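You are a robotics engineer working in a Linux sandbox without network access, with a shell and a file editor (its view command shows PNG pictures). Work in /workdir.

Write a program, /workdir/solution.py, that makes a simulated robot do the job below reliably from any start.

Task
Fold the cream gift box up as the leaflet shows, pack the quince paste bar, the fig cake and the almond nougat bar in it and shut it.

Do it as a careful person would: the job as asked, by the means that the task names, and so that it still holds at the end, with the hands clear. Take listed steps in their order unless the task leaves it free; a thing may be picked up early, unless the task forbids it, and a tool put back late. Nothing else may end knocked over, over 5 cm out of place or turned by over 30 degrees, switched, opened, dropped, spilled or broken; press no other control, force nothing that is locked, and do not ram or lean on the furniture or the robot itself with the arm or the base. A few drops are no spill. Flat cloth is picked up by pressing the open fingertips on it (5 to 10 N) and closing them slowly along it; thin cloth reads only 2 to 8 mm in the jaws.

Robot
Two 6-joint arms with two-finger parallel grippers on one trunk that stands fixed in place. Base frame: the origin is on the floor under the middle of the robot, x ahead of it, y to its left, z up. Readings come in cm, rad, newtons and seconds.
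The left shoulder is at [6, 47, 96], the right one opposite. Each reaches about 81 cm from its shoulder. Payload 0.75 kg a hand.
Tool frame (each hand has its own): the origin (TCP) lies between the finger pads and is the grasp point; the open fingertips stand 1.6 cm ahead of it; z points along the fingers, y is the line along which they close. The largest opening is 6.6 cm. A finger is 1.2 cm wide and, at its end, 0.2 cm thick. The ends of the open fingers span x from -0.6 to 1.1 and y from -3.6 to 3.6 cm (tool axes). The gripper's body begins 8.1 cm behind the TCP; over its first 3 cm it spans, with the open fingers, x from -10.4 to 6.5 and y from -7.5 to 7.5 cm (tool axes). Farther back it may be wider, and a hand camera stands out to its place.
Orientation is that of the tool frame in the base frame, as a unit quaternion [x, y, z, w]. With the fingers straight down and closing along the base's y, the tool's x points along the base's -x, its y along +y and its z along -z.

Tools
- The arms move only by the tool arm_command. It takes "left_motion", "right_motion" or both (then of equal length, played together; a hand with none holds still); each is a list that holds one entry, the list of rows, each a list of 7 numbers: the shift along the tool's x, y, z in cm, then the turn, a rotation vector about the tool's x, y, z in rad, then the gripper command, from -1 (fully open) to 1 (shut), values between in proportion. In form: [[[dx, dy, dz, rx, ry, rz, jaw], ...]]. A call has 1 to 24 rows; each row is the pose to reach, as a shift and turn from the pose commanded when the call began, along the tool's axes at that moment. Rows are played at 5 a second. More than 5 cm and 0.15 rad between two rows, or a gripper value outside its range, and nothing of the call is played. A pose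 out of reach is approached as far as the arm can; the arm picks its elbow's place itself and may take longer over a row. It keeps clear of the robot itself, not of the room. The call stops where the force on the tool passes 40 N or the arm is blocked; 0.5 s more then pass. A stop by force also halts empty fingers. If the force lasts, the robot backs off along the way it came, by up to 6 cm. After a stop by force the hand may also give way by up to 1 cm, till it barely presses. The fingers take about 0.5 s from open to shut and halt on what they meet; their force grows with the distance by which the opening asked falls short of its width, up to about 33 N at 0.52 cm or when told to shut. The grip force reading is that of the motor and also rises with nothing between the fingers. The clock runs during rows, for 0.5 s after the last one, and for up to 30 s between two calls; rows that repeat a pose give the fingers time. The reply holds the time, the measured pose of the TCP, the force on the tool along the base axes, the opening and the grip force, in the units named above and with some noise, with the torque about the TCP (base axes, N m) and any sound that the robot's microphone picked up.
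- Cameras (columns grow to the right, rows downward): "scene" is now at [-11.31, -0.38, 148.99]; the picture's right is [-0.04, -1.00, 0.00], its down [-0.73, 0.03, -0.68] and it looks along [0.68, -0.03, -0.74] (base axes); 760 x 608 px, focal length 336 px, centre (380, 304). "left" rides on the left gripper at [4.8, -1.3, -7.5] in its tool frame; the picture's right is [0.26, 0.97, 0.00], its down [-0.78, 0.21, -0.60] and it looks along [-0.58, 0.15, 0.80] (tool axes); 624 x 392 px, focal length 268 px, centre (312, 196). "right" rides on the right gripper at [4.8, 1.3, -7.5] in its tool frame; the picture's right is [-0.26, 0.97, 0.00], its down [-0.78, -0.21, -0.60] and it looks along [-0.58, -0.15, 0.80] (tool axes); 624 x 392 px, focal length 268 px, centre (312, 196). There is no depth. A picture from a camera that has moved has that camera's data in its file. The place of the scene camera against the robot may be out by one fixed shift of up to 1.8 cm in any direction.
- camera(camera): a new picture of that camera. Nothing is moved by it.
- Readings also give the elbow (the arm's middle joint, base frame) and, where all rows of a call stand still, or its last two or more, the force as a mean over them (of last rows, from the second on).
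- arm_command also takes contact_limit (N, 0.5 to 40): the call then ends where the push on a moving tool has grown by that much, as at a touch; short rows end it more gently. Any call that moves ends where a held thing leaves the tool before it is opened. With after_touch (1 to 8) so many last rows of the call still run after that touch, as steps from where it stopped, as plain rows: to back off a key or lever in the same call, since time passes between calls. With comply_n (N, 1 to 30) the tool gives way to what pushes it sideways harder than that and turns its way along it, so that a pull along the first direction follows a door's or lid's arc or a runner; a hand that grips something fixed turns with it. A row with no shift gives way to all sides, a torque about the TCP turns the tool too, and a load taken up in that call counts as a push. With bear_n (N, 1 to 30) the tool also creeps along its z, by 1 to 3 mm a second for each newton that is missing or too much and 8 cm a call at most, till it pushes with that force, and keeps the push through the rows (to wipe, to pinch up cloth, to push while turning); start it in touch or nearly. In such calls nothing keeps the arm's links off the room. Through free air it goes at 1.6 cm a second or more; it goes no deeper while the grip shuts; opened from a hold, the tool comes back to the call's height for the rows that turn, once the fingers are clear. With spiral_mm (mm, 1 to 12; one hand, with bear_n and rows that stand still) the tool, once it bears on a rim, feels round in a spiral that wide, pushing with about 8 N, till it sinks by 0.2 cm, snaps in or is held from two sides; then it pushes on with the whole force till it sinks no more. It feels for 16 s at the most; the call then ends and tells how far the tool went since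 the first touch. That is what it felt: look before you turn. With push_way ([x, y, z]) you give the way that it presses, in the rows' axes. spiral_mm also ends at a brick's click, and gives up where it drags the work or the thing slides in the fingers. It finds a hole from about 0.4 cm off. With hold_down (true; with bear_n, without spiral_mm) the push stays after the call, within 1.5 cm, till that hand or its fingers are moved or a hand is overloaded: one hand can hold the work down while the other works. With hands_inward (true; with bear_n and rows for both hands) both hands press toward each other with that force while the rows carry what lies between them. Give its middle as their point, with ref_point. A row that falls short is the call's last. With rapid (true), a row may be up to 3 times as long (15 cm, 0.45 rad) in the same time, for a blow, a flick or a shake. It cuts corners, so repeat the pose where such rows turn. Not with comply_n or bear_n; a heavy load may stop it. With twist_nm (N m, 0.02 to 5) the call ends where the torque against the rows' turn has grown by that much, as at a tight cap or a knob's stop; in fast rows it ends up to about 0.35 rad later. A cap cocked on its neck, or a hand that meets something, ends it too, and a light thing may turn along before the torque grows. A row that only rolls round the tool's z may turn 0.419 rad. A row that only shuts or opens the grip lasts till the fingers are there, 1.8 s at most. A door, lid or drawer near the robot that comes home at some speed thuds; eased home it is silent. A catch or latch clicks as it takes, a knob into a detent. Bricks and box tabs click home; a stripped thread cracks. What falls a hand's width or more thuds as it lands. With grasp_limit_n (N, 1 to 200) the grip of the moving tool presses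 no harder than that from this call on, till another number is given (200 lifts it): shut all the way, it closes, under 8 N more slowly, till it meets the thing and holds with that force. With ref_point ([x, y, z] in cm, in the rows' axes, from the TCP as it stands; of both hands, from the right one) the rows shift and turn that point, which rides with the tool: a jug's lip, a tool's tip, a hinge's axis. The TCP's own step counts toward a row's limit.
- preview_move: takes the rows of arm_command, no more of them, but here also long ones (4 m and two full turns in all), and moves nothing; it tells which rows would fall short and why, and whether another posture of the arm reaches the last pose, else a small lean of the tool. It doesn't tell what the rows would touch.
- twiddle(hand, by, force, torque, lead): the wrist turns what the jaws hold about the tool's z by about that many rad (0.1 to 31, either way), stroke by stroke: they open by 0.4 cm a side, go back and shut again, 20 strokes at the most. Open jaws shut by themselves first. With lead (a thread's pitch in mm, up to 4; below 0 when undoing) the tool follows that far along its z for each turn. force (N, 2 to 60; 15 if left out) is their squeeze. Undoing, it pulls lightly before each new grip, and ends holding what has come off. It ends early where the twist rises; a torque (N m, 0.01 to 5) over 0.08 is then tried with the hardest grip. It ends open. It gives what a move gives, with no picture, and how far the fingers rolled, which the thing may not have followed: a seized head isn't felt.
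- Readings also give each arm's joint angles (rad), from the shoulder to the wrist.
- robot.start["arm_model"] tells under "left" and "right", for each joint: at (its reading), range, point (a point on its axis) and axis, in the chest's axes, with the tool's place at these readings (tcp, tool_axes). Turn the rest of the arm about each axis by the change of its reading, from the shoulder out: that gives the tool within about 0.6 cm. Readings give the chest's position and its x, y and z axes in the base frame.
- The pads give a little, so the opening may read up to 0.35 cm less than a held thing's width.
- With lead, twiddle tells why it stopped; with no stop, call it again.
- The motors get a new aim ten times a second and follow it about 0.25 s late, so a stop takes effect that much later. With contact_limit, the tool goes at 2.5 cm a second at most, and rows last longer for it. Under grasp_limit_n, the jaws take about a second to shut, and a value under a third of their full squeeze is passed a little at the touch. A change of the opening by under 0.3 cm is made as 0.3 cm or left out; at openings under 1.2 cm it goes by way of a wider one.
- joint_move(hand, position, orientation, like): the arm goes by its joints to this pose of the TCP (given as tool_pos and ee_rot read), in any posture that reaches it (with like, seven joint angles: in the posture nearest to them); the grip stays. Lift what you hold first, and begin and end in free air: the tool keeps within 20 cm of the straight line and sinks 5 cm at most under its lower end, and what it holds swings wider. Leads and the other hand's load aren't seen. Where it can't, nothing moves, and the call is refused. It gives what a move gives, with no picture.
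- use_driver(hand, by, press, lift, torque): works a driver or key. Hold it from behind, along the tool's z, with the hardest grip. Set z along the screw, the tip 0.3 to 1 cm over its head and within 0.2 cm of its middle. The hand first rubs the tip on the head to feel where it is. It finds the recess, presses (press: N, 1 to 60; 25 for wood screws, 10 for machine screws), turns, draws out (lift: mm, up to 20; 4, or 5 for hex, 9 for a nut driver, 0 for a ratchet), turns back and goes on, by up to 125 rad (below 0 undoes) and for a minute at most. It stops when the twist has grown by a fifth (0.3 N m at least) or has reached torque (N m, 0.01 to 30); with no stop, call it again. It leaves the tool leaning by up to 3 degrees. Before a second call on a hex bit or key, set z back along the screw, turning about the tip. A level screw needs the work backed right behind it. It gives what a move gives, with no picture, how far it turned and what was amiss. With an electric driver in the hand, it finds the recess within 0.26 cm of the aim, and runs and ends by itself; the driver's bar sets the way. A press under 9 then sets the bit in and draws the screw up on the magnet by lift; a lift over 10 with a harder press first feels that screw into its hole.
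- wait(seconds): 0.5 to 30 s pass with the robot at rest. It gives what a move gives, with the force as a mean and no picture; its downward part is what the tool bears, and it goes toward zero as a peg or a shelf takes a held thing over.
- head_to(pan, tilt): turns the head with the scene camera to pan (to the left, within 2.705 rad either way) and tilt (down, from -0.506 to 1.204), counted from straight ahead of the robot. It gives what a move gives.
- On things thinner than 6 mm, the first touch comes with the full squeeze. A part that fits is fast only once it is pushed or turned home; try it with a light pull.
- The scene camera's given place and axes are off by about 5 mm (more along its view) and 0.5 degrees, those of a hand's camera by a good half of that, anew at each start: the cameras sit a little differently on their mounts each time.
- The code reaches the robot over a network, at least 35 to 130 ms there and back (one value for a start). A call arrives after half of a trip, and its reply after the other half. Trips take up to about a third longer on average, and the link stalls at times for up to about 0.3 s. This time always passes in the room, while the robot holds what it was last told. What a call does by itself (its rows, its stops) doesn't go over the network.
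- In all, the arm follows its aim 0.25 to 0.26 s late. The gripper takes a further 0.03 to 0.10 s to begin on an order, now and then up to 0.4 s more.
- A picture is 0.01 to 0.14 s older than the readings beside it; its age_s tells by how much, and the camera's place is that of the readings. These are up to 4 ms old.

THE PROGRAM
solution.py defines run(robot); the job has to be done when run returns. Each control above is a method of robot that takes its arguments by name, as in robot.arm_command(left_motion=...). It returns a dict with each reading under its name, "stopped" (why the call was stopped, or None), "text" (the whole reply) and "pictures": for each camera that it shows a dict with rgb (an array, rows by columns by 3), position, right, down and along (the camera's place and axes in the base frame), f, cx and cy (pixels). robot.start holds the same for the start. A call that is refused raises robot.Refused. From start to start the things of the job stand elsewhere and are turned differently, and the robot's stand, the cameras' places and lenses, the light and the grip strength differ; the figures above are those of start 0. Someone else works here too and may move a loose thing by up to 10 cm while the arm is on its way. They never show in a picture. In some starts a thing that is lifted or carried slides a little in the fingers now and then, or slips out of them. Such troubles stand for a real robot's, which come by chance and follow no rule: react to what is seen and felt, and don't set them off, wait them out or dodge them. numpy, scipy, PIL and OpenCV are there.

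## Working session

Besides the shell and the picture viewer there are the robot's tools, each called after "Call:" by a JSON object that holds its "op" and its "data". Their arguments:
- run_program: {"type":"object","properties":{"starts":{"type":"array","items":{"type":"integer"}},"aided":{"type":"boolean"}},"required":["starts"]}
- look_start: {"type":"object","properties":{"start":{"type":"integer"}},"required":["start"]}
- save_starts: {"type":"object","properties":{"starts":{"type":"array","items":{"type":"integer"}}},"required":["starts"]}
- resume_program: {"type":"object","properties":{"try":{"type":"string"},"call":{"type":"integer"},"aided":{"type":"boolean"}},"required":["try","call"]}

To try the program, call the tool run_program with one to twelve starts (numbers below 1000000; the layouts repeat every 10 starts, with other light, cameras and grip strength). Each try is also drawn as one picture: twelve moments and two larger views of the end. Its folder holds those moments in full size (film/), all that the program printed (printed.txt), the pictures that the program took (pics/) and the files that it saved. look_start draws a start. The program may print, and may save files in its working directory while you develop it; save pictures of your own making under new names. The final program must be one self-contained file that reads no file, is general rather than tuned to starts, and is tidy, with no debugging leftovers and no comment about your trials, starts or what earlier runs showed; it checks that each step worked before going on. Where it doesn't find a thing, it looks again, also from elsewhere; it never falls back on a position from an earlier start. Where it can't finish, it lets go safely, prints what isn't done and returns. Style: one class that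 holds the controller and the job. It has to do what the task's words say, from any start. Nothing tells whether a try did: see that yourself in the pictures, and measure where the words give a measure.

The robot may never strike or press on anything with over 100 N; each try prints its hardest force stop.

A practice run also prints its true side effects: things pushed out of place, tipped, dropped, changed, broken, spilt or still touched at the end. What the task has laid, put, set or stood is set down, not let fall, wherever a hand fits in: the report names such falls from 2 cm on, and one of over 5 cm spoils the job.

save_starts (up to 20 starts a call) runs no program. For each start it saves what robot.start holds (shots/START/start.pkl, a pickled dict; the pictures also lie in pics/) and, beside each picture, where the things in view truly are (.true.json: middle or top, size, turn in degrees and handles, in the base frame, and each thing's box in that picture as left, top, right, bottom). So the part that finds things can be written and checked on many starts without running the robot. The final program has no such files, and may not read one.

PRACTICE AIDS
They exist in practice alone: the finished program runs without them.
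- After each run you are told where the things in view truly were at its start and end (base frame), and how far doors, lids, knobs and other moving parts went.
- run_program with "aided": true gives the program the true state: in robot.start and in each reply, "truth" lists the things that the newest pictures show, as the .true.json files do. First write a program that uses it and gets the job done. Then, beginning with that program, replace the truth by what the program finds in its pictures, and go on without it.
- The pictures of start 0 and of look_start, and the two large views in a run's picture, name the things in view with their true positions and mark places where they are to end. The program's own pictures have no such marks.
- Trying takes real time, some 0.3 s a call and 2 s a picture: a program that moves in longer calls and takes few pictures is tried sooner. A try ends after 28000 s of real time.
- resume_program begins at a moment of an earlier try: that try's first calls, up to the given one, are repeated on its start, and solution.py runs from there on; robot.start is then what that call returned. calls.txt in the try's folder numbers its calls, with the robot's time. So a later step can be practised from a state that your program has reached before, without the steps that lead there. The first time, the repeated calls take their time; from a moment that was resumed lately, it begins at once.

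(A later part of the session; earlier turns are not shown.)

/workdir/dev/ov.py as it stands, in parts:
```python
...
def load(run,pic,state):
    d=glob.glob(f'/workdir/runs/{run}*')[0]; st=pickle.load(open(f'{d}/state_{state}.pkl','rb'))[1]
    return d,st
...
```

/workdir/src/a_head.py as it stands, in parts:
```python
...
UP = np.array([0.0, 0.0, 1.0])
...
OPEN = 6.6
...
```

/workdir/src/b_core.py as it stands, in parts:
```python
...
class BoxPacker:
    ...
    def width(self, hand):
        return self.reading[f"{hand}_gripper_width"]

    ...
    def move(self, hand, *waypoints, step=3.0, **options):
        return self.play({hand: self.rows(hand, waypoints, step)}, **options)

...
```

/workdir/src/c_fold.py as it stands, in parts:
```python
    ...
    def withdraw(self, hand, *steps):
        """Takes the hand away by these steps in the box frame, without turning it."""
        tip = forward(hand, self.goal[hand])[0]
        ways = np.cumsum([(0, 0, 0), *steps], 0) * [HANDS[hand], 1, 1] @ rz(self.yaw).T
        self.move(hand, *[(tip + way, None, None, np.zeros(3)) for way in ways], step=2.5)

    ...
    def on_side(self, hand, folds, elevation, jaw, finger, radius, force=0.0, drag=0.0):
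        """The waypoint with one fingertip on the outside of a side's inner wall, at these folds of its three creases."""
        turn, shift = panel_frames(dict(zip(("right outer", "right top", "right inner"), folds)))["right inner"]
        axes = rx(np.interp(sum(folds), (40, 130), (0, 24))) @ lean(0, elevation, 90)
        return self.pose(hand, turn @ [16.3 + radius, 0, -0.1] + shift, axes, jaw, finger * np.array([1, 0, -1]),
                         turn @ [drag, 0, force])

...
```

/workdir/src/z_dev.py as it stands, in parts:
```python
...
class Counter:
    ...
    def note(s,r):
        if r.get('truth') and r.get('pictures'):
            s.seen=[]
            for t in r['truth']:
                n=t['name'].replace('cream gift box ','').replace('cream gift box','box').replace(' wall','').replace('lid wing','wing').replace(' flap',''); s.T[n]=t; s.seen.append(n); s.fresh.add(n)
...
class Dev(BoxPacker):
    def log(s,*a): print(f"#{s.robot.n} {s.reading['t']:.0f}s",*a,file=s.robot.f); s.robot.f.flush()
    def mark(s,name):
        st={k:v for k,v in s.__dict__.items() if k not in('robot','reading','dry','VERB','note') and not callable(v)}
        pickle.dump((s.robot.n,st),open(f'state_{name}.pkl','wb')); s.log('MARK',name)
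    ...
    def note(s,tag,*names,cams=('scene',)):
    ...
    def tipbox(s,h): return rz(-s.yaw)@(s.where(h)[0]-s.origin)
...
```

```bash
cd /workdir && cat src/c_fold.py && cat src/z_dev.py
```

```text
    # ----------------------------------------------------------------------------------- folding

    def look(self, *cameras, free=()):
        return self.track([self.take(camera) for camera in ("scene", *cameras)], free, reaches=(8, 5, 3, 2))

    def locate(self, *cameras, free=()):
        """Like look, for a box that may have been pushed some way from where it was."""
        views = [self.take(camera) for camera in ("scene", *cameras)]
        view, camera, margin, best = views[0], self.camera_pose(views[0]), 45, None
        for turn in range(-24, 25, 3):
            mask = silhouette(view, self.in_box_frame(camera, self.origin, self.yaw + turn), self.folds)
            grown = cv2.dilate(mask, np.ones((7, 7), np.uint8))
            x, y, w, h = cv2.boundingRect(grown)
            shape = np.float32(grown)[y:y + h, x:x + w] - 2 * mask[y:y + h, x:x + w]
            wood = np.pad(view["wood"], margin)[y:y + h + 2 * margin, x:x + w + 2 * margin]
            _, score, _, corner = cv2.minMaxLoc(cv2.matchTemplate(wood, shape, cv2.TM_CCORR))
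            if best is None or score > best[0]:
                best = (score, turn, np.array(corner) - margin)
        pixel = project(view, camera, self.origin) + best[2]
        ray = camera[1] @ [*(pixel - view["centre"]) / view["f"], 1.0]
        self.origin, self.yaw = camera[0] + ray * (self.origin[2] - camera[0][2]) / ray[2], self.yaw + best[1]
        return self.track(views, free, reaches=(5, 4, 3, 2))

    def withdraw(self, hand, *steps):
        """Takes the hand away by these steps in the box frame, without turning it."""
        tip = forward(hand, self.goal[hand])[0]
        ways = np.cumsum([(0, 0, 0), *steps], 0) * [HANDS[hand], 1, 1] @ rz(self.yaw).T
        self.move(hand, *[(tip + way, None, None, np.zeros(3)) for way in ways], step=2.5)

    def arrive(self, targets):
        """Takes hands to these waypoints; one that has to turn far does so out at the side of the box."""
        aside = {}
        for hand, (tip, axes, jaw, _) in targets.items():
            if abs(inverse(hand, tip, axes) - self.goal[hand])[3:].max() > 0.7:
                aside[hand] = (self.pose(hand, np.array([22.0, -3, 14]), np.eye(3))[0], axes, jaw)
        if aside:
            self.move_both({hand: [(target[0],)] for hand, target in aside.items()}, step=4.0)
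            self.fly(aside)
        self.fly(targets)

    def hold_down(self, hand, u, v, axes, jaw=0.0, above=8.0):
        """Presses the fingertips on a flat part of the box."""
        def at(z, force=0.0):
            return self.pose(hand, np.array([u, v, CARD + 0.5 * abs(axes[2, 0]) + z]), axes, jaw, push=-force * UP)
        self.arrive({hand: at(above)})
        self.move(hand, at(1.0), step=2.0, settle=True)
        self.move(hand, at(0), at(0, HOLD_FORCE), step=0.5)

    def work(self, hand, waypoints, step):
        """Moves one hand while the other holds the box down and braces it against the push."""
        holder, rows = OTHER[hand], self.rows(hand, waypoints, step)
        brace = [(self.goal[holder], self.jaw[holder], -HOLD_FORCE * UP - 0.7 * push * [1, 1, 0]) for _, _, push in rows]
        if not self.play({hand: rows, holder: brace}):
            raise Failure(f"the {hand} hand was stopped")

    def prise(self, hand, edge, outward, axes, radius, angle, force):
        """Lifts a flap off the table by the friction of one fingertip, pressed hard against its edge."""
        way = rz(outward) @ [1, 0, 0]

        def at(out, up, push=(0, 0, 0)):
            point = np.array([*edge, 0.2 * np.hypot(*axes[:2, 2])]) + out * way + up * UP
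            return self.pose(hand, point, axes, OPEN, way, push)

        def arc(a, push):
            return at(radius * (cosd(a) - 1), radius * sind(a), -push * (cosd(a) * way + sind(a) * UP))

        self.arrive({hand: at(0.9, 4)})
        self.look(hand)
        self.move(hand, at(0.85, 0.8), step=1.5, settle=True)
        self.work(hand, [at(0.8, 0), at(0.8, 0, -4 * UP), at(0, 0, -4 * UP)]
                  + [at(0, 0, -4 * UP - force * part * way) for part in (0.2, 0.4, 0.6, 0.8, 1)], 0.25)
        self.work(hand, [at(0, 0, -2 * UP - force * way)] + [arc(a, force) for a in np.linspace(0, angle, 5)], 0.3)
        self.work(hand, [arc(angle, 0), at(1.5, radius * sind(angle))], 1.0)

    def raise_front(self):
        """Prises up the right front ear, slips a finger under it to the front wall and lifts that."""
        axes = lean(-20, 30, 90)

        def at(u, fold, radius=4.6, inward=0.0, force=0.0):
            point = [u, -HALF_DEPTH, 0.15] + rx(-fold) @ [0, -radius, -0.55 * sind(fold)]
            return self.pose("right", point, axes, OPEN, -UP, force * rx(-fold) @ UP - [inward, 0, 0])

        self.hold_down("left", -3.0, -4.9, lean(22, 50))
        self.prise("right", (15.5, -7.9), 0, lean(0, 78, 90), 5.5, 30, 14)
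        self.note("prised", "right front ear", cams=["right"])
        self.arrive({"right": self.pose("right", np.array([17.0, -9.7, 3]), axes, OPEN, -UP)})
        self.look("right", free=["right front ear"])
        self.move("right", at(16.5, 12, 4.2), settle=True)
        self.work("right", [at(16.2, 0, 4.2), at(10.5, 0), at(10.3, 0, inward=4)], 0.5)
        self.work("right", [at(10.0, 8, inward=7, force=8), at(9.2, 14, inward=7, force=9), at(8.5, 22, inward=6, force=9)], 0.3)
        self.note("under", "front", "right front ear", cams=["right"])
        self.work("right", [at(8.2, fold, inward=2, force=9) for fold in range(30, 61, 10)], 0.8)
        self.note("60", "front", "right front ear", cams=["right"])
        self.work("right", [at(8.2, fold, inward=2, force=9) for fold in range(70, 91, 10)], 0.8)
        self.note("pushed", "front", "right front ear", cams=["right"])
        self.work("right", [at(8.2, 65), at(8.2, 35), at(8.2, 20), at(17, 20)], 2.0)
        self.folds.update({"front": 42.0, "right front ear": 12.0})
        self.withdraw("left", (2, 2, 9), (18, 0, 2))
        self.withdraw("right", (4, 0, 8))

    def on_front(self, hand, fold, jaw, radius=2.3, shift=(0, 0, 0), force=0.0):
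        """The waypoint with the jaws astride the front wall, in its plane."""
        point = np.add([5.0, -HALF_DEPTH, CARD / 2], shift) + rx(-fold) @ [0, -radius, 0]
        return self.pose(hand, point, rx(90 - fold) @ ry(20) @ lean(-90, 90, -90), jaw, push=-force * UP)

    def pinch_front(self, hand):
        shift = (0, -3.0 * sind(max(70 - self.folds["front"], 0)), 0)
        self.arrive({hand: self.on_front(hand, 78, 5.6, 9.0, shift)})
        self.move(hand, self.on_front(hand, 78, 5.6, 1.6, shift), step=1.5)
        self.move(hand, self.on_front(hand, 78, 0.0, 1.9, shift), self.on_front(hand, 78, 0.0, 2.3, shift), hold=2)
        self.note("pinched %.2f" % self.width(hand), "front")

    def release_front(self, hand):
        self.move(hand, self.on_front(hand, 74, 0.0), step=1.5)
        self.move(hand, self.on_front(hand, 74, 4.0), self.on_front(hand, 74, 4.0), self.on_front(hand, 74, 4.0, 9.0))

    def fold_front(self):
        self.locate(free=["front"])
        self.pinch_front("right")
        self.origin, self.yaw = np.array([37.5, 0.0, self.origin[2]]), WORK_YAW
        self.move("right", self.on_front("right", 74, 0.0), step=1.0)
        self.move("right", *[self.on_front("right", fold, 0.0, force=4) for fold in range(78, 139, 10)], hold=1)
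        self.note("turned", "front")
        self.move("right", *[self.on_front("right", fold, 0.0) for fold in range(124, 73, -10)])
        self.folds["front"] = 72.0
        self.note("rest", "front")

    def fold_back(self):
        """Lifts the box by its front wall to get the jaws round a wing of the lid, and swings the back wall up by that."""
        def on_wing(fold, jaw, radius=0.4, force=0.0):
            turn, normal = min(fold, 85), rx(fold) @ UP
            bend = np.interp(fold, (15, 60, 100, 145), (35, 18, 18, 0))
            slant = np.interp(fold, (15, 70, 100, 145), (0, 18, 18, 35))
            point = rx(fold) @ ([9.2, 11.8, -0.7 * sind(fold - turn)] + ry(-bend) @ [radius, 0, 0])
            return self.pose("left", point + [0, HALF_DEPTH, 0], rx(turn) @ ry(-bend) @ lean(slant, 0, 90), jaw,
                             -normal, force * normal)

        def under(u, z):
            return self.pose("left", np.array([u, 17.5, z]), lean(0, 35, 90), 5.6, -UP)

        self.move("right", self.on_front("right", 68, 0.0, shift=9 * UP), step=2.0)
        self.arrive({"left": under(17.5, 3.5)})
        self.move("left", under(16.5, 0.5), under(9.8, 0.5), step=1.5)
        self.note("under", "front", "back", "left wing")
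        self.move("right", self.on_front("right", 72, 0.0), step=1.5)
        self.move("left", under(9.8, 1.2), on_wing(8, 0.0), hold=2)
        self.note("pinched %.2f" % self.width("left"), "front", "back", "left wing")
        self.release_front("right")
        self.hold_down("right", 0, -0.5, lean(-10, 55))
        self.note("held", "front", "back", "left wing")
        self.work("left", [on_wing(8, 1.5)] + [on_wing(fold, 2.0, force=3) for fold in range(20, 91, 10)], 1.5)
        self.note("pushed", "back", "lid", "left wing")
        self.work("left", [on_wing(fold, 3.0) for fold in range(80, 39, -10)], 2.5)
        self.folds["back"] = 44.0
        self.withdraw("right", (0, 0, 8))
        self.hold_down("right", 13.5, -2.0, lean(0, 45), 5.0)
        self.work("left", [on_wing(fold, OPEN, force=3) for fold in range(56, 157, 10)], 1.5)
        self.note("pushed", "back", "lid", "left wing")
        self.work("left", [on_wing(fold, OPEN) for fold in range(140, 69, -10)] + [on_wing(70, OPEN, 8.0)], 2.5)
        self.folds.update({"back": 72.0, "front": 70.0, "left wing": 18.0})
        self.note("back done", "back", "lid", "left wing")

    def fold_ears(self, hand):
        for wall, side in (("back", 1), ("front", -1)):
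            def at(angle, reach=3.9):
                turn, shift = panel_frames({**self.folds, f"right {wall} ear": angle})[f"right {wall} ear"]
                point = [9.98 + reach, side * np.interp(angle, (40, 150), (8.9, 7.1)), -0.15]
                return self.pose(hand, turn @ point + shift, lean(-10 * side, 34, 25 - 10 * side))
            self.arrive({hand: at(-25, 8.5)})
            self.look(hand)
            self.work(hand, [at(-25, 4.6)] + [at(angle) for angle in range(-10, 156, 15)], 1.0)
            self.note("pushed", wall, f"{hand} {wall} ear")
            self.work(hand, [at(angle) for angle in (120, 95, 70)] + [at(50, 9)], 2.0)
            self.folds[f"{hand} {wall} ear"] = 75.0
            self.note("ear done", wall, f"{hand} {wall} ear")

    def on_side(self, hand, folds, elevation, jaw, finger, radius, force=0.0, drag=0.0):
        """The waypoint with one fingertip on the outside of a side's inner wall, at these folds of its three creases."""
        turn, shift = panel_frames(dict(zip(("right outer", "right top", "right inner"), folds)))["right inner"]
        axes = rx(np.interp(sum(folds), (40, 130), (0, 24))) @ lean(0, elevation, 90)
        return self.pose(hand, turn @ [16.3 + radius, 0, -0.1] + shift, axes, jaw, finger * np.array([1, 0, -1]),
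                         turn @ [drag, 0, force])

    def raise_side(self, hand):
        """Prises up the edge of a side, slips a finger under it and swings the side upright."""
        names = [f"{hand} {part}" for part in ("outer", "top", "inner", "front ear", "back ear")] + ["front", "back"]

        def under(u, z, force=0.0):
            return self.pose(hand, np.array([u, 0, z]), lean(0, 28, 90), OPEN, -UP, -force * UP)

        self.hold_down(OTHER[hand], 3.5, 0, lean(-35, 62, 150))
        self.prise(hand, (21.6, 0), 0, lean(0, 80, 90), 5.7, 50, 14)
        self.note("prised", *names[:3])
        self.arrive({hand: under(23.5, 3.5)})
        self.move(hand, under(23.2, 1.0), step=1.5, settle=True)
        self.work(hand, [under(23.0, 0.2), under(22.9, 0.2, 4), under(22.8, 0.2, 4), under(19.3, 0.2, 3)], 0.5)
        self.work(hand, [self.on_side(hand, (outer, outer / 12, outer / 12), 28, OPEN, 1, 3.2, 2) for outer in range(10, 91, 10)], 1.5)
        self.note("up", *names)
        self.work(hand, [self.on_side(hand, (outer, 0, 0), 28, OPEN, 1, 3.2) for outer in (70, 50, 35)]
                  + [self.on_side(hand, (30, 0, 0), 35, OPEN, 1, 9.5), self.on_side(hand, (34, 0, 0), 35, 5.0, -1, 7.5)], 2.5)
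        self.folds[f"{hand} outer"] = 43.0

    def roll_side(self, hand):
        """Pushes a side upright with one finger and bends its inner wall level."""
        names = [f"{hand} {part}" for part in ("outer", "top", "inner", "front ear", "back ear")] + ["front", "back"]
        self.work(hand, [self.on_side(hand, (34, 0, 0), 35, 4.5, -1, 2.6)]
                  + [self.on_side(hand, (outer, 5, 8), 20 + outer / 3, 4.5, -1, 2.6, 3) for outer in range(45, 91, 15)], 1.5)
        self.work(hand, [self.on_side(hand, (89, 17, inner), 50 + inner / 2, 4.5, -1, 2.0, 9) for inner in range(20, 66, 15)]
                  + [self.on_side(hand, (89, 17, 65), 85, 4.5, -1, 1.8, 8, -1)], 0.6)
        self.folds.update({f"{hand} outer": 89.0, f"{hand} top": 17.0, f"{hand} inner": 65.0,
                           f"{hand} front ear": 89.0, f"{hand} back ear": 89.0})
        self.note("level", *names)

    def lock_side(self, hand):
        """Rolls the inner wall down over the ears and squeezes its tabs home against the other finger."""
        names = [f"{hand} {part}" for part in ("outer", "top", "inner", "front ear", "back ear")] + ["front", "back"]
        for top, inner, jaw, radius, force, drag in ((30, 65, 4.5, 1.8, 10, 6), (50, 65, 4.2, 2.3, 9, 6), (70, 65, 3.6, 2.8, 7, 6),
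                                                     (88, 65, 2.8, 3.3, 4, 6), (88, 80, 1.8, 3.8, 2, 6)):
            self.move(hand, self.on_side(hand, (90, top, inner), 90, jaw, -1, radius, force, drag), step=0.3)
            self.note(f"roll {top} {inner}", *names)
        tip, axes, _, _ = self.on_side(hand, (90, 90, 90), 90, 1.0, -1, 4.0)
        self.move(hand, (tip, axes, 0.0, -8 * UP), hold=4)
        self.note("squeezed %.2f" % self.width(hand), *names)
        self.mark("squeezed")
        self.move(hand, (tip, axes, OPEN, np.zeros(3)), hold=2)
        self.withdraw(hand, (0, 0, 8))
        self.note("released", *names)

    def on_ears(self, hand, fold, bias, above=0.0, force=0.0):
        """The waypoint with a fingertip on the top edge of either ear, when both walls are folded so far."""
        turn, shift = panel_frames({"back": fold, "right back ear": 75})["right back ear"]
        u, v, z = turn @ [14.3, 9.92, CARD / 2] + shift
        tilt = np.interp(fold, (76, 90), (0, 10))
        return self.pose(hand, np.array([u - 0.035 * force, bias, z + above - 0.3]), rx(tilt) @ lean(0, 90),
                         min(2 * v - 0.2, OPEN), push=-force * UP)

    def press_ears(self, hand, bias=0.65):
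        """Holds the front and back walls upright by pressing a fingertip on the top edge of either ear."""
        names = ["front", "back", f"{hand} front ear", f"{hand} back ear"]
        self.arrive({hand: self.on_ears(hand, 68, bias, 5)})
        self.look(hand)
        self.move(hand, self.on_ears(hand, 68, bias, 1.2), step=1.5, settle=True)
        self.move(hand, self.on_ears(hand, 68, bias), self.on_ears(hand, 68, bias, force=20), step=0.5)
        self.note("touch", *names, cams=[hand])
        self.move(hand, *[self.on_ears(hand, fold, bias, force=25) for fold in range(71, 90, 3)], hold=1)
        self.note("pressed", *names, cams=[hand])
        self.folds.update(front=90.0, back=89.0)


import pickle, base64, time, traceback
np.set_printoptions(precision=2,suppress=True,linewidth=200)
def short(n): return n.replace('right ','R').replace('left ','L').replace('front ear','fe').replace('back ear','be')
class Counter:
    def __init__(s,r,n): s.r=r; s.n=n; s.start=r.start; s.Refused=r.Refused; s.T={}; s.seen=[]; s.fresh=set(); s.f=open('log.txt','w'); s.note(r.start)
    def note(s,r):
        if r.get('truth') and r.get('pictures'):
            s.seen=[]
            for t in r['truth']:
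                n=t['name'].replace('cream gift box ','').replace('cream gift box','box').replace(' wall','').replace('lid wing','wing').replace(' flap',''); s.T[n]=t; s.seen.append(n); s.fresh.add(n)
    def __getattr__(s,k):
        def f(**kw):
            s.n+=1; r=getattr(s.r,k)(**kw)
            if k!='camera': s.fresh=set()
            s.note(r)
            extra=[l for l in r.get('text','').split('\n') if l.strip() and not l.startswith(('stops so','t:','left_','right_','chest','head','left joints','right joints','truth'))]
            if k!='camera' and (extra or r.get('stopped')): print(f'   #{s.n} TEXT',str(extra)[:300],file=s.f); s.f.flush()
            return r
        return f
class Dev(BoxPacker):
    def log(s,*a): print(f"#{s.robot.n} {s.reading['t']:.0f}s",*a,file=s.robot.f); s.robot.f.flush()
    def mark(s,name):
        st={k:v for k,v in s.__dict__.items() if k not in('robot','reading','dry','VERB','note') and not callable(v)}
        pickle.dump((s.robot.n,st),open(f'state_{name}.pkl','wb')); s.log('MARK',name)
    def truth(s,tag='',cam='scene',take=True):
        if take: s.take(cam)
        T=s.robot.T
        if 'box' in T:
            b=T['box']; s.log('TRUE',tag,b['centre'],b['yaw'],b['tilt'],{n:round(T[n]['now']) for n in s.robot.seen if 'now' in T[n] and abs(T[n]['now'])>1.5})
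    def note(s,tag,*names,cams=('scene',)):
        for c in cams: s.robot.camera(camera=c)
        T=s.robot.T
        def derive():
            b=T.get('box',{})
            for w,sg in (('front',-1),('back',1)):
                if w in s.robot.fresh or not b or b['centre']==0: continue
                es=[]
                for h in HANDS:
                    n=f'{h} {w} ear'
                    if n in s.robot.fresh:
                        v=sg*(rz(-b['yaw'])@(np.array(T[n]['centre'])-b['centre']))[1]-5.75; bb=2.75*sind(T[n]['now'])
                        es.append(np.degrees(np.arccos(np.clip(v/np.hypot(2.68,bb),-1,1))-np.arctan2(bb,2.68)))
                if es: T[w]={'now':np.mean(es)+0.0,'derived':1}; s.robot.fresh.add(w)
        for c in HANDS:
            if any(n not in s.robot.fresh for n in names): derive()
            if any(n not in s.robot.fresh for n in names): s.robot.camera(camera=c)
        derive(); b=T.get('box',{})
        s.log('  ',tag,' '.join(short(n)+':'+(('~' if 'derived' in T[n] else '')+str(round(T[n]['now'])) if n in s.robot.fresh else '?') for n in names),'box',b.get('centre'),b.get('yaw'),*(['tilt',b['tilt']] if b.get('tilt') else []),'F',np.int32(rz(-s.yaw)@s.reading['left_contact_force']),np.int32(rz(-s.yaw)@s.reading['right_contact_force']))
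    def look(s,*c,free=()): return s.lookrep(super().look(*c,free=free),free)
    def locate(s,*c,free=()): return s.lookrep(super().locate(*c,free=free),free)
    def lookrep(s,n,free):
        T=s.robot.T; b=T.get('box')
        if b and b['centre']!=0: s.log('   look',n,'err',s.origin[:2]-b['centre'][:2],round(s.yaw-b['yaw'],1),{k:(round(s.folds[k]),round(T[k]['now']) if k in s.robot.fresh else None) for k in free})
        return n
    VERB=False; DATA=[]
    def play(s,paths,**k):
        ok=super().play(paths,**k)
        for h in paths: s.DATA.append((h,s.aim[h].copy(),s.joints(h),s.reading[h+'_contact_force'],s.reading.get(h+'_torque'),s.push[h]))
        pickle.dump(s.DATA,open('data.pkl','wb')); return ok
    def work(s,h,*a,**k):
        super().work(h,*a,**k)
        if s.VERB:
            t,R=s.where(h); g,G=forward(h,s.goal[h]); B=rz(-s.yaw)
            s.log('      w goal',B@(g-s.origin),'err',B@(t-g),'rot',np.round(B@np.degrees(to_rotvec(R@G.T)),1),'push',np.round(B@s.push[h]),'F',np.round(B@s.reading[h+'_contact_force']),'holder err',B@(s.where(OTHER[h])[0]-forward(OTHER[h],s.goal[OTHER[h]])[0]),np.round(B@s.reading[OTHER[h]+'_contact_force']))
    def see_packet(s,name,view,*a):
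        p=super().see_packet(name,view,*a); t=s.robot.T.get(name)
        if p is None: s.log('   see',name[:3],view['camera'],'None',t and t['centre'])
        elif t and a: s.log('   see',name[:3],view['camera'],'err',p[:2]-t['centre'][:2],round(wrap(p[2]-t['yaw'],180),1))
        return p
    def pick(s,hand,name,*a):
        ok=super().pick(hand,name,*a); s.log('pick',name[:3],ok,'width',s.width(hand),'grip',s.reading.get(hand+'_grip_force')); return ok
    def carry(s,name,place,target,*a,**k):
        ok=super().carry(name,place,target,*a,**k); s.robot.camera(camera='scene'); t=s.robot.T.get(name,{}); s.log('carry',name[:3],ok,place,'->',target,'true',t.get('centre'),t.get('yaw'),t.get('tilt')); return ok
    def tipbox(s,h): return rz(-s.yaw)@(s.where(h)[0]-s.origin)
    def calibrate(s):
        t=time.process_time(); fit=super().calibrate()
        s.log('CAL n',{c:sum(x['camera']==c for x in s.sightings) for c in s.mount_error},'chi %.2f max %.1f'%(np.sqrt(np.mean(fit.fun[30:]**2)),abs(fit.fun).max()),'box',s.origin,round(s.yaw,1),'cpu %.1f'%(time.process_time()-t))
        for h in HANDS: s.log('   ',h,np.degrees(s.offset[h]),s.mount_error[h][:3])
        s.truth('cal',take=False)
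    def drag(s,points,middle,turn):
        s.log('DRAG from',s.origin[:2],round(s.yaw),'turn %.0f'%turn,'to',middle[:2],{h:p[:2].tolist() for h,p in points.items()},'far',s.far); super().drag(points,middle,turn)
def run(robot):
    n,st=pickle.loads(base64.b64decode(STATE)) if STATE else (0,{})
    b=Dev(Counter(robot,n)); b.__dict__.update(st); b.VERB=False
    try: script(b)
    except Exception: b.log(traceback.format_exc()[-1500:]); print('FAILED',traceback.format_exc()[-200:])
```

```bash
cd /workdir && cat src/d_pack.py && cat dev/mk.py dev/logs.sh dev/s13.py && ls dev && cat dev/dry.py && cat runs/044_start7/log.txt | tail -30
```

```text
    # ----------------------------------------------------------------------------------- packets

    def see_packet(self, name, view, near=(42.0, 0.0), span=58.0):
        """The packet's x, y and yaw, or None."""
        pose, top = self.camera_pose(view), self.origin[2] + PACKET[2]
        score, place = match_packet(view, pose, name, np.array([*near[:2], top]), span, 0.5, range(0, 180, 15))
        if score > 0.6:
            score, place = match_packet(view, pose, name, np.array([*place[:2], top]), 1.0, 0.1,
                                        place[2] + np.arange(-15, 16, 1.5))
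        return place if score > 0.82 else None

    def find_packets(self):
        """Finds the packets with the scene camera; for one that is hidden, the hands go and look as well."""
        found = {}
        for spot in (None, (27, -42), (38, -22), (48, -36), (24, -26)):
            if spot:
                self.fly({hand: (*self.room_pose(hand, (*spot, 25), -165, 80), OPEN) for hand in HANDS})
            for camera in ("scene", *HANDS) if spot else ("scene",):
                view = self.take(camera)
                places = {name: self.see_packet(name, view) for name in WRAPPERS if name not in found}
                found.update({name: place for name, place in places.items() if place is not None})
                if len(found) == len(WRAPPERS):
                    return found
        raise Failure(" and ".join(f"the {name}" for name in WRAPPERS if name not in found) + " cannot be found")

    def plan_carry(self, hand, place, target, holds):
        """The first of these holds (tool axes in the packet's frame) that the arm can keep all the way, and the turn."""
        least = wrap(target[2] - place[2], 180)
        for hold, turn in itertools.product(holds, (least, least - np.copysign(180, least))):
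            try:
                q = np.array([inverse(hand, np.array([*(place + part * (target - place))[:2], self.origin[2] + z]),
                                      rz(target[2] - (1 - part) * turn) @ hold)
                              for part in np.linspace(0, 1, 7) for z in (0, 9)])
            except OutOfReach:
                continue
            if abs(np.diff(q, axis=0)).max() < 1.0 and abs(q[:, 5]).max() < 2.8 and q[:, 1].max() < 1.12:
                return hold, turn
        raise OutOfReach(f"the {hand} hand has no way to carry a packet there")

    def pick(self, hand, name, place, axes):
        """Looks at the packet from close by and takes it gently by its long sides; False if it is not there."""
        def over(height):
            return np.array([*place[:2], self.origin[2] + height])

        self.fly({hand: (over(12), axes, OPEN)})
        for _ in range(4):
            self.move(hand, (over(5), axes, OPEN), step=2.0, settle=True)
            seen = self.see_packet(name, self.take(hand), place, 7.0)
            if seen is None or abs(wrap(seen[2] - place[2], 180)) > 12:
                break
            axes, shift, place = rz(wrap(seen[2] - place[2], 180)) @ axes, np.hypot(*(seen - place)[:2]), seen
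            if shift < 1.2:
                self.move(hand, (over(3), axes), (over(0.8),), step=1.0, settle=True)
                self.move(hand, (None, None, 0.0), hold=7, grasp_limit_n=4.5)
                if abs(self.width(hand) - PACKET[1]) < 0.6:
                    return True
                break
        self.move(hand, (None, None, OPEN), (forward(hand, self.goal[hand])[0] + 9 * UP,), grasp_limit_n=200)
        return False

    def carry(self, name, place, target, holds, height, floor=0.0):
        """Takes a packet from its place to the target (x, y, yaw), at this height; False if it did not get there."""
        hand = "left" if place[1] > 0 else "right"
        hold, turn = self.plan_carry(hand, place, target, holds)
        if not self.pick(hand, name, place, rz(target[2] - turn) @ hold):
            return False
        tip, down = forward(hand, self.goal[hand])[0], np.array([*target[:2], self.origin[2] + 0.8 + floor])
        held = (self.move(hand, (tip + height * UP,), (down + height * UP, rz(target[2]) @ hold), step=2.0, settle=True)
                and self.width(hand) > PACKET[1] - 0.6
                and self.move(hand, (down + UP,), (down,), step=0.8, hold=1))
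        self.move(hand, (None, None, PACKET[1] + 0.8), hold=2)
        self.move(hand, (forward(hand, self.goal[hand])[0] + 9 * UP,), step=2.0)
        self.move(hand, (None, None, OPEN), grasp_limit_n=200)
        return held

    def clear_room(self):
        """Lays the packets out of the way of the hands and of the blank, lengthwise as they are to lie in the box."""
        holds = [rz(flip) @ rx(tilt) @ ry(slant) @ FINGERS_DOWN for tilt in (0, 10, -10, 20, -20)
                 for slant in (0, 15, -15, 30, -30) for flip in (0, 180)]
        for _ in range(9):
            places = self.find_packets()
            astray = [name for name, (x, y, yaw) in places.items()
                      if not (42 < abs(y) < 52 and 27 < x < 57 and abs(wrap(yaw, 180)) < 25)]
            if not astray:
                return places
            name = astray[0]
            spots = [np.array([x, np.copysign(46, places[name][1]), 0]) for x in range(30, 56, 2)]
            target = min(spots, key=lambda spot: abs(spot[0] - places[name][0]) + 100 * sum(
                max(0, 11 - np.hypot(*(spot - place)[:2])) for other, place in places.items() if other != name))
            self.carry(name, places[name], target, holds, 3.0)
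            self.park()
        raise Failure("the packets could not be laid out of the way")
# usage: mk.py script.py [run state]
import sys,glob,base64,pickle
parts=sorted(glob.glob('/workdir/src/[a-z]_*.py')); st=''
if len(sys.argv)>2:
    d=glob.glob('/workdir/runs/'+sys.argv[2]+'*')[0]; raw=open(f'{d}/state_{sys.argv[3]}.pkl','rb').read(); st=base64.b64encode(raw).decode(); print(d.split('/')[-1],'call',pickle.loads(raw)[0])
src=''.join(open(p).read() for p in parts)+f'\nSTATE={st!r}\n'+open(sys.argv[1]).read()
compile(src,'solution.py','exec'); open('/workdir/solution.py','w').write(src)
# usage: logs.sh [prefix] [grep pattern]
p=${1:-$(ls /workdir/runs | tail -1 | cut -c1-3)}; [ "$p" = "-" ] && p=$(ls /workdir/runs | tail -1 | cut -c1-3)
for d in /workdir/runs/${p}_*; do echo "== $(basename $d)"; grep -E "${2:-.}" $d/log.txt | cut -c1-260; done
def script(b):
    b.roll_side('left'); b.mark('level')
    b.withdraw('right',(2,-1,9)); b.note('alone','front','back','left outer','left top','left inner')
    b.press_ears('right'); b.log('tip',b.tipbox('right'),b.width('right')); b.mark('pressed')
    b.lock_side('left'); b.mark('rolled')
    b.withdraw('right',(0,0,8)); b.note('free','front','back','left outer','left top','left inner')
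base.py
base2.py
dat.py
dry.py
e1.py
e2.py
e3.py
e4.py
e4b.py
e5.py
e6.py
e7.py
e8.py
end.py
fing.pkl
geo.py
geo2.py
hand.py
last.sh
logs.sh
mk.py
mont.py
ov.py
p1.py
p2.py
s1.py
s10.py
s11.py
s12.py
s13.py
s2.py
s3.py
s4.py
s5.py
s6.py
s7.py
s8.py
s9.py
sc.py
stiff.py
t1.py
t10.py
t11.py
t12.py
t13.py
t14.py
t2.py
t3.py
t4.py
t5.py
t6.py
t7.py
t8.py
t9.py
tips.py
tr.py
vis0.py
# dry run: perfect kinematic robot, no vision
import sys,json,os,pickle
os.makedirs('/tmp/dry',exist_ok=True); src=open('/workdir/solution.py').read(); os.chdir('/tmp/dry'); exec(src)
class Fake:
    class Refused(Exception): pass
    def __init__(s,st):
        s.q={h:st['aim'][h]+JOINT_SAG for h in HANDS}; s.cmd={h:forward(h,st['aim'][h]) for h in HANDS}; s.w=dict(st['jaw']); s.t=0; s.start=s.read()
        s.pics=pickle.load(open('/workdir/shots/7/start.pkl','rb'))['pictures']
    def read(s):
        r=dict(t=s.t,stopped=None,text='')
        for h in HANDS: r[h+'_joint angles']=list(np.insert(s.q[h],2,0)); r[h+'_gripper_width']=s.w[h]; r[h+'_contact_force']=[0,0,0]
        return r
    def arm_command(s,left_motion=None,right_motion=None,**kw):
        for h,m in (('left',left_motion),('right',right_motion)):
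            if not m: continue
            rows=np.array([[0]*7]+m[0],float); n=len(m[0])
            d=np.linalg.norm(np.diff(rows[:,:3],axis=0),axis=1).max(); a=max((Rotation.from_rotvec(x[3:6]).inv()*Rotation.from_rotvec(y[3:6])).magnitude() for x,y in zip(rows,rows[1:]))
            if d>5 or a>0.15: print('ROW TOO LONG',h,round(d,1),round(a,3),[f.name+str(f.lineno) for f in traceback.extract_stack()[-6:-2]])
            t,A=s.cmd[h]; B=A@from_rotvec(rows[-1,3:6]); s.cmd[h]=(t-A@TIP+A@rows[-1,:3]+B@TIP,B); s.w[h]=(1-rows[-1,6])*3.3; s.q[h]=BOX[0].goal[h]-BOX[0].offset[h]
        s.t+=n*0.2+0.6; return s.read()
    def wait(s,seconds): return s.read()
    def camera(s,camera): return {'pictures':s.pics}
n,st=pickle.loads(base64.b64decode(STATE)); b=Dev(Counter(Fake(st),n)); b.__dict__.update(st); BOX=[b]; b.dry=True
b.track=lambda *a,**k:999; b.take=lambda c:{'camera':c}; b.locate=lambda *a,**k:999; b.robot.T['box']=dict(centre=0,yaw=0,tilt=0)
PK={'quince paste bar':np.array([36.7,33.9,75.]),'fig cake':np.array([46.9,31.6,27.]),'almond nougat bar':np.array([30,-37.5,9.])}
if os.environ.get('PARKED'): PK={'quince paste bar':np.array([36.,46,0.]),'fig cake':np.array([48,46,0.]),'almond nougat bar':np.array([30,-46,0.])}
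b.see_packet=lambda name,*a:PK[name]; carry0=b.carry; width0=b.width
def carry(name,place,target,*a,**k):
    b.width=lambda h:4.1; r=carry0(name,place,target,*a,**k); b.width=width0; PK[name]=target; return r
b.carry=carry
exec(open('/workdir/dev/hand.py').read()); FR=[]; play0=b.play; SHOW=eval(sys.argv[1]) if len(sys.argv)>1 else []
def play(paths,**k):
    n=max(map(len,paths.values())); worst={}; st=[f for f in traceback.extract_stack() if f.name not in('play','move','move_both','fly','work','<module>','script')]
    for i in sorted(set(list(range(1,n,2))+[n-1])):
        hands={h:(*forward(h,paths[h][min(i,len(paths[h])-1)][0]),paths[h][min(i,len(paths[h])-1)][1]) if h in paths else (*forward(h,b.goal[h]),b.jaw[h]) for h in HANDS}
        for key,v in tight(clearances(hands,b.origin,b.yaw,b.folds,b.far)).items():
            if key[0][2]=='f' and key[1][:2]!='R.' and (key[0][0]=='L' and 'left' not in paths or key[0][0]=='R' and 'right' not in paths or key[1] in('table','floor') and v>-0.15 or len(paths)==2 and np.linalg.norm(paths['left' if key[0][0]=='L' else 'right'][0][2])>12): continue
            if v<worst.get(key,(9,))[0]: worst[key]=(v,i)
    r=play0(paths,**k)
    if b.robot.n in SHOW: FR.append(draw(hands,b.origin,b.yaw,b.folds,str(b.robot.n)))
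    if worst: print('#%d'%b.robot.n,'/'.join(f.name for f in st[-2:]),n,' '.join(f'{a}|{c}:{v}@{i}' for (a,c),(v,i) in list(worst.items())[:6]))
    return r
if os.environ.get('CHECK','1')=='1': b.play=play
try: script(b)
finally:
    if FR: cv2.imwrite('/workdir/v/b.png',np.vstack(FR))
print('dry ok, calls',b.robot.n-n,'time',round(b.reading['t']))
#228 390s    level Louter:85 Ltop:47 Linner:46 Lfe:88 Lbe:? front:67 back:64 box [38.7, 0.4, 74.1] -90.0 F [-4 -4  6] [ 2 -1 19]
#228 390s MARK level
#230 392s    alone front:67 back:64 Louter:85 Ltop:46 Linner:47 box [38.7, 0.4, 74.1] -90.0 F [-4 -5  6] [-8  5 -4]
#236 403s    look 210 err [-0.37 -0.53] 0.2 {}
#239 406s    touch front:~64 back:~66 Rfe:79 Rbe:88 box [38.7, 0.4, 74.1] -90.0 F [-1 -1  5] [10 -8 24]
#241 409s    pressed front:~85 back:~83 Rfe:78 Rbe:87 box [38.7, 0.4, 74.1] -90.0 F [-3 -2  4] [-3  2 19]
#241 409s tip [10.42  0.45  4.2 ] 2.86
#241 409s MARK pressed
#243 410s    roll 30 65 Louter:90 Ltop:58 Linner:47 Lfe:90 Lbe:90 front:~86 back:~83 box [38.7, 0.4, 74.1] -90.0 F [-6 -3  4] [-2  3 18]
#245 412s    roll 50 65 Louter:90 Ltop:79 Linner:47 Lfe:90 Lbe:90 front:~86 back:~83 box [38.7, 0.4, 74.1] -90.0 F [-4 -4  4] [-3  2 20]
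#247 414s    roll 70 65 Louter:88 Ltop:92 Linner:50 Lfe:89 Lbe:89 front:~86 back:~83 box [38.7, 0.4, 74.1] -90.0 F [-5 -4  3] [-2  2 19]
#249 416s    roll 88 65 Louter:89 Ltop:98 Linner:56 Lfe:90 Lbe:89 front:~87 back:~83 box [38.7, 0.4, 74.1] -90.0 F [-2 -2  4] [-1  2 20]
#251 417s    roll 88 80 Louter:90 Ltop:91 Linner:68 Lfe:90 Lbe:90 front:~87 back:~83 box [38.7, 0.4, 74.1] -90.0 F [-1 -5 18] [-1  3 17]
#253 419s    squeezed 1.78 Louter:90 Ltop:79 Linner:86 Lfe:90 Lbe:90 front:~87 back:~83 box [38.7, 0.4, 74.1] -90.0 F [-5 -6 25] [ 0  1 19]
#253 419s MARK squeezed
#256 422s    released Louter:57 Ltop:53 Linner:42 Lfe:88 Lbe:86 front:~85 back:~85 box [38.9, 1.0, 75.1] -90.0 tilt 5 F [ 0  0 -4] [ 1  0 19]
#256 422s MARK rolled
#258 424s    free front:~68 back:~68 Louter:49 Ltop:52 Linner:42 box [38.9, 1.0, 74.1] -90.0 F [ 2  0 -5] [-1  0 -5]
```

View /workdir/start0/pics/000_scene.png

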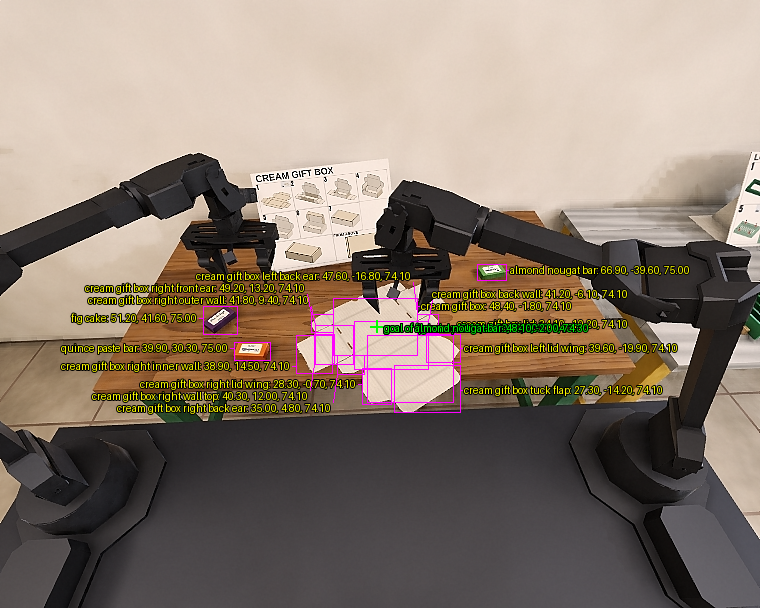

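```bash
cd /workdir && tail -22 runs/040_start7/log.txt | cut -c1-220; tail -8 runs/040_start7/calls.txt | cut -c1-200; ls runs/040_start7; cat runs/040_start7/printed.txt | tail; python3 -c "
import pickle
d=pickle.load(open('shots/7/start.pkl','rb')); print(d.keys()); print(d['text'][:1500])"
```

```text
#215 366s    prised Louter:0 Ltop:0 Linner:3 box [38.6, 0.3, 74.1] -90.0 F [ 5  7 -4] [ 3 -3 20]
#222 379s    up Louter:89 Ltop:8 Linner:9 Lfe:89 Lbe:89 front:67 back:64 box [38.6, 0.3, 74.1] -90.0 F [-4 -4  4] [ 5 -2 20]
#224 384s MARK up
#230 395s    look 301 err [-0.25 -0.53] -0.3 {}
#231 395s    hover front:~66 back:~62 Rfe:78 Rbe:78 box [38.7, 0.4, 74.1] -90.0 F [-1 -2  2] [ 6 -6  0]
#234 399s    touch front:67 back:66 Rfe:83 Rbe:82 box [38.8, 0.4, 74.1] -89.0 F [ 0 -2  2] [10 -8 26]
#236 401s    pressed front:92 back:83 Rfe:86 Rbe:85 box [38.8, 0.4, 74.1] -89.0 F [0 0 2] [ 0  0 29]
#236 401s MARK pressed
#238 404s    up Louter:90 Ltop:8 Linner:10 Lfe:90 Lbe:90 front:~88 back:~78 box [39.3, 0.3, 74.1] -92.0 F [ 0  1 -5] [ 0  0 24]
#240 406s    roll 50 Louter:90 Ltop:34 Linner:17 Lfe:90 Lbe:90 front:~88 back:~78 box [39.3, 0.3, 74.1] -92.0 F [-4 -2  4] [ 0  0 25]
#242 407s    roll 80 Louter:90 Ltop:64 Linner:17 Lfe:90 Lbe:90 front:~88 back:~78 box [39.3, 0.3, 74.1] -92.0 F [-4 -4  3] [-1  0 24]
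#244 409s    roll 105 Louter:90 Ltop:70 Linner:38 Lfe:90 Lbe:90 front:~88 back:~78 box [39.3, 0.3, 74.1] -92.0 F [-5 -3  2] [ 0  1 25]
#244 409s MARK astride
#246 411s    roll 120 Louter:90 Ltop:70 Linner:49 Lfe:90 Lbe:90 front:92 back:~79 box [39.3, 0.3, 74.1] -92.0 F [-5 -5  5] [ 0  0 24]
#248 412s    roll 135 Louter:90 Ltop:70 Linner:64 Lfe:90 Lbe:90 front:92 back:~79 box [39.3, 0.3, 74.1] -92.0 F [2 0 5] [ 1  0 23]
#250 413s    roll 150 Louter:90 Ltop:70 Linner:77 Lfe:90 Lbe:90 front:92 back:~79 box [39.3, 0.3, 74.1] -92.0 F [3 0 5] [ 1  0 24]
#252 414s    roll 165 Louter:90 Ltop:70 Linner:92 Lfe:90 Lbe:90 front:92 back:~79 box [39.3, 0.3, 74.1] -92.0 F [2 0 5] [ 0  0 23]
#254 416s    roll 175 Louter:90 Ltop:69 Linner:104 Lfe:90 Lbe:90 front:~87 back:~79 box [39.3, 0.2, 74.1] -92.0 F [2 1 3] [ 1  0 23]
#256 417s    squeezed 0.83 Louter:90 Ltop:69 Linner:111 Lfe:90 Lbe:90 front:~87 back:~79 box [39.3, 0.2, 74.1] -92.0 F [ 6  4 -4] [ 0  0 25]
#256 417s MARK squeezed
#259 420s    released Louter:89 Ltop:65 Linner:101 Lfe:90 Lbe:90 front:~87 back:~79 box [39.3, 0.2, 74.1] -92.0 F [ 0  0 -5] [ 0  0 24]
#259 420s MARK rolled
252 414.2 s camera
253 415.5 s arm_command
254 415.6 s camera
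255 417.4 s arm_command
256 417.5 s camera
257 418.7 s arm_command
258 420.3 s arm_command
259 420.4 s camera
calls.txt
data.pkl
film
film.png
log.txt
pics
printed.txt
solution.py
state_astride.pkl
state_clear.pkl
state_pressed.pkl
state_rolled.pkl
state_squeezed.pkl
state_up.pkl
dict_keys(['stopped', 'text', 't', 'left_tool_pos', 'left_ee_rot', 'left_contact_force', 'left_torque', 'left_gripper_width', 'left_grip_force', 'left_joint angles', 'left_elbow', 'right_tool_pos', 'right_ee_rot', 'right_contact_force', 'right_torque', 'right_gripper_width', 'right_grip_force', 'right_joint angles', 'right_elbow', 'chest position', 'chest axes', 'head pan, tilt', 'pictures', 'arm_model'])
t: 0.0
left_tool_pos: [32.63, 13.54, 103.53]
left_ee_rot: [0.002, 1.0, 0.006, -0.004]
left_contact_force: [0.1, 0.1, -0.4]
left_torque: [-0.01, 0.03, -0.01]
left_gripper_width: 6.61
left_grip_force: 0.0
left_joint angles: [0.899, 0.246, 0.0, 1.332, -0.002, 1.581, 0.894]
left_elbow: [14.09, 36.8, 123.69]
right_tool_pos: [31.16, -16.65, 105.19]
right_ee_rot: [-0.002, 1.0, -0.005, -0.004]
right_contact_force: [0.0, 0.2, 0.0]
right_torque: [0.01, -0.01, 0.0]
right_gripper_width: 6.61
right_grip_force: 0.0
right_joint angles: [0.878, 0.127, 0.0, 1.438, 0.0, 1.59, 0.874]
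right_elbow: [12.2, -39.52, 125.01]
chest position: [0.0, 0.0, 96.0]
chest axes: [[1.0, -0.0004, 0.0], [0.0004, 1.0, 0.0], [0.0, 0.0, 1.0]]
head pan, tilt: [0.129, 0.852]
```

```bash
cd /workdir && python3 -c "
import json,glob
f=sorted(glob.glob('shots/7/pics/*scene*.true.json'))[0]
for t in json.load(open(f)) if isinstance(json.load(open(f)),list) else json.load(open(f)).values(): print(str(t)[:420])
" | head -30
```

```text
0.0
[{'name': 'cream gift box', 'centre': [37.3, -10.1, 74.1], 'size': [20.6, 11.5, 0.3], 'yaw': -60.0, 'tilt': 0, 'foot_top_z': [74.0, 74.3], 'box': [403, 328, 491, 387]}, {'name': 'quince paste bar', 'centre': [36.7, 33.9, 75.0], 'size': [7.8, 4.2, 2.1], 'yaw': -105.0, 'tilt': 0, 'foot_top_z': [74.0, 76.1], 'box': [271, 327, 304, 350]}, {'name': 'cream gift box inside', 'top': [37.6, -9.9, 74.3], 'size': [16.2, 8.8], '
```

```bash
cd /workdir && cat > dev/s14.py <<'E'
def script(b):
    hand='left'; names=[f"{hand} {part}" for part in ("outer", "top", "inner")] + ["front", "back"]
    for top, inner, jaw, radius, force, drag in ((30, 65, 4.5, 1.8, 10, 4), (50, 68, 4.2, 2.4, 7, 3), (65, 75, 3.6, 3.0, 4, 2),
                                                 (65, 90, 2.6, 3.4, 2, 0), (64, 104, 1.7, 3.5, 2, 0)):
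        b.move(hand, b.on_side(hand, (90, top, inner), 90, jaw, -1, radius, force, drag), step=0.3)
        b.note(f"roll {top} {inner} w{b.width(hand):.2f}", *names)
    tip, axes, _, _ = b.on_side(hand, (90, 64, 116), 90, 1.0, -1, 3.5)
    b.move(hand, (tip, axes, 0.0, np.zeros(3)), hold=6, grasp_limit_n=8)
    b.note("squeezed %.2f" % b.width(hand), *names); b.log(b.tipbox(hand), list(b.reading.keys()))
    b.mark("squeezed")
    for f in (8,16,24):
        b.move(hand, (tip-0.4*UP, axes, 0.0, -f*UP), hold=1)
        b.note("down %.2f" % b.width(hand), *names); b.log(b.tipbox(hand))
    b.move(hand, (tip, axes, OPEN, np.zeros(3)), hold=2, grasp_limit_n=200)
    b.withdraw(hand, (0, 0, 8))
    b.note("released", *names)
    b.withdraw('right',(0,0,8)); b.note('free',*names)
E
python3 dev/mk.py dev/s14.py 044 pressed && CHECK=0 python3 dev/dry.py
```

```text
044_start7 call 241
dry ok, calls 45 time 18
```

Call:
{"op": "resume_program", "data": {"try": "044_start7", "call": 241, "aided": true}}

```text
start 7: the program ran to its end; ended at 429 s after 23 calls; force stops 0; side effects: none; picture: runs/045_start7/film.png
truly, at the start (base frame, cm): cream gift box middle [37.3, -10.1, 74.1], turned -60.0 degrees; quince paste bar middle [36.7, 33.9, 75.0], turned -105.0 degrees; cream gift box inside top [37.6, -9.9, 74.3], turned -60.0 degrees; fig cake middle [46.9, 31.6, 75.0], turned 27.0 degrees; almond nougat bar middle [30.0, -37.5, 75.0], turned -171.0 degrees; cream gift box left inner wall middle [27.8, 6.3, 74.1], turned to 0.0 degrees (shut 90.0, open 0.0); cream gift box left wall top middle [29.3, 3.8, 74.1], turned to 0.0 degrees (shut 90.0, open 0.0); cream gift box left back ear middle [38.2, 4.9, 74.1], turned to 0.0 degrees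 (shut 90.0, open 0.0); cream gift box front wall middle [30.1, -14.3, 74.1], turned to 0.0 degrees (shut 90.0, open 0.0); cream gift box left outer wall middle [30.8, 1.2, 74.1], turned to -0.0 degrees (shut 90.0, open 0.0); cream gift box right front ear middle [36.4, -25.0, 74.1], turned to -0.0 degrees (shut 90.0, open 0.0); cream gift box left lid wing middle [46.2, 8.0, 74.1], turned to 0.0 degrees (shut 90.0, open 0.0); cream gift box right outer wall middle [43.8, -21.3, 74.1], turned to -0.0 degrees (shut 90.0, open 0.0); cream gift box left front ear middle [23.9, -3.4, 74.1], turned to -0.0 degrees (shut 90.0, open 0.0); cream gift box right wall top middle [45.3, -23.9, 74.1], turned to 0.0 degrees (shut 90.0, open 0.0); cream gift box back wall middle [44.6, -5.8, 74.1], turned to -0.0 degrees (shut 90.0, open 0.0)
truly, at the end (base frame, cm): cream gift box middle [38.8, 0.9, 74.1], turned -90.0 degrees; quince paste bar middle [36.0, 46.3, 75.0], turned -179.0 degrees; cream gift box inside top [39.2, 0.9, 74.3], turned -90.0 degrees; fig cake middle [48.0, 46.4, 75.0], turned 1.0 degrees; almond nougat bar middle [31.1, -45.7, 75.0], turned -180.0 degrees; cream gift box left inner wall middle [38.9, 12.5, 80.5], turned to 33.8 degrees (shut 90.0, open 0.0); cream gift box left wall top middle [38.9, 14.6, 78.5], turned to 57.3 degrees (shut 90.0, open 0.0); cream gift box left front ear middle [34.7, 11.6, 77.3], turned to 76.4 degrees (shut 90.0, open 0.0); cream gift box left lid wing middle [47.8, 11.9, 84.7], turned to 16.5 degrees (shut 90.0, open 0.0); cream gift box right lid wing middle [48.3, -10.2, 84.5], turned to -1.4 degrees (shut 90.0, open 0.0); cream gift box left back ear middle [43.2, 11.3, 77.4], turned to 80.8 degrees (shut 90.0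, open 0.0); cream gift box left outer wall middle [38.9, 13.0, 76.2], turned to 49.2 degrees (shut 90.0, open 0.0); cream gift box right back ear middle [43.1, -9.6, 77.4], turned to 77.7 degrees (shut 90.0, open 0.0); cream gift box right front ear middle [34.4, -9.9, 77.3], turned to 70.1 degrees (shut 90.0, open 0.0); cream gift box lid middle [48.2, 0.9, 84.4], turned to 1.4 degrees (shut 90.0, open 0.0); cream gift box right outer wall middle [38.8, -12.1, 74.2], turned to 1.0 degrees (shut 90.0, open 0.0)
truly, parts that move: cream gift box left inner wall turns from 90 (shut) to 0 (open) degrees: 0 at the start, 0 to 60.2 on the way, 33.8 at the end; cream gift box left wall top turns from 90 (shut) to 0 (open) degrees: 0 at the start, 0 to 98.5 on the way, 57.3 at the end; cream gift box left back ear turns from 90 (shut) to 0 (open) degrees: 0 at the start, 0 to 89.8 on the way, 80.8 at the end; cream gift box front wall turns from 90 (shut) to 0 (open) degrees: 0 at the start, 0 to 66.7 on the way, 66.7 at the end; cream gift box left outer wall turns from 90 (shut) to 0 (open) degrees: -0 at the start, -0 to 90.4 on the way, 49.2 at the end; cream gift box right front ear turns from 90 (shut) to 0 (open) degrees: -0 at the start, -0 to 78.2 on the way, 70.1 at the end; cream gift box left lid wing turns from 90 (shut) to 0 (open) degrees: 0 at the start, 0 to 18.3 on the way, 16.5 at the end; cream gift box right outer wall turns from 90 (shut) to 0 (open) degrees: -0 at the start, -0 to 1.7 on the way, 1 at the end
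```

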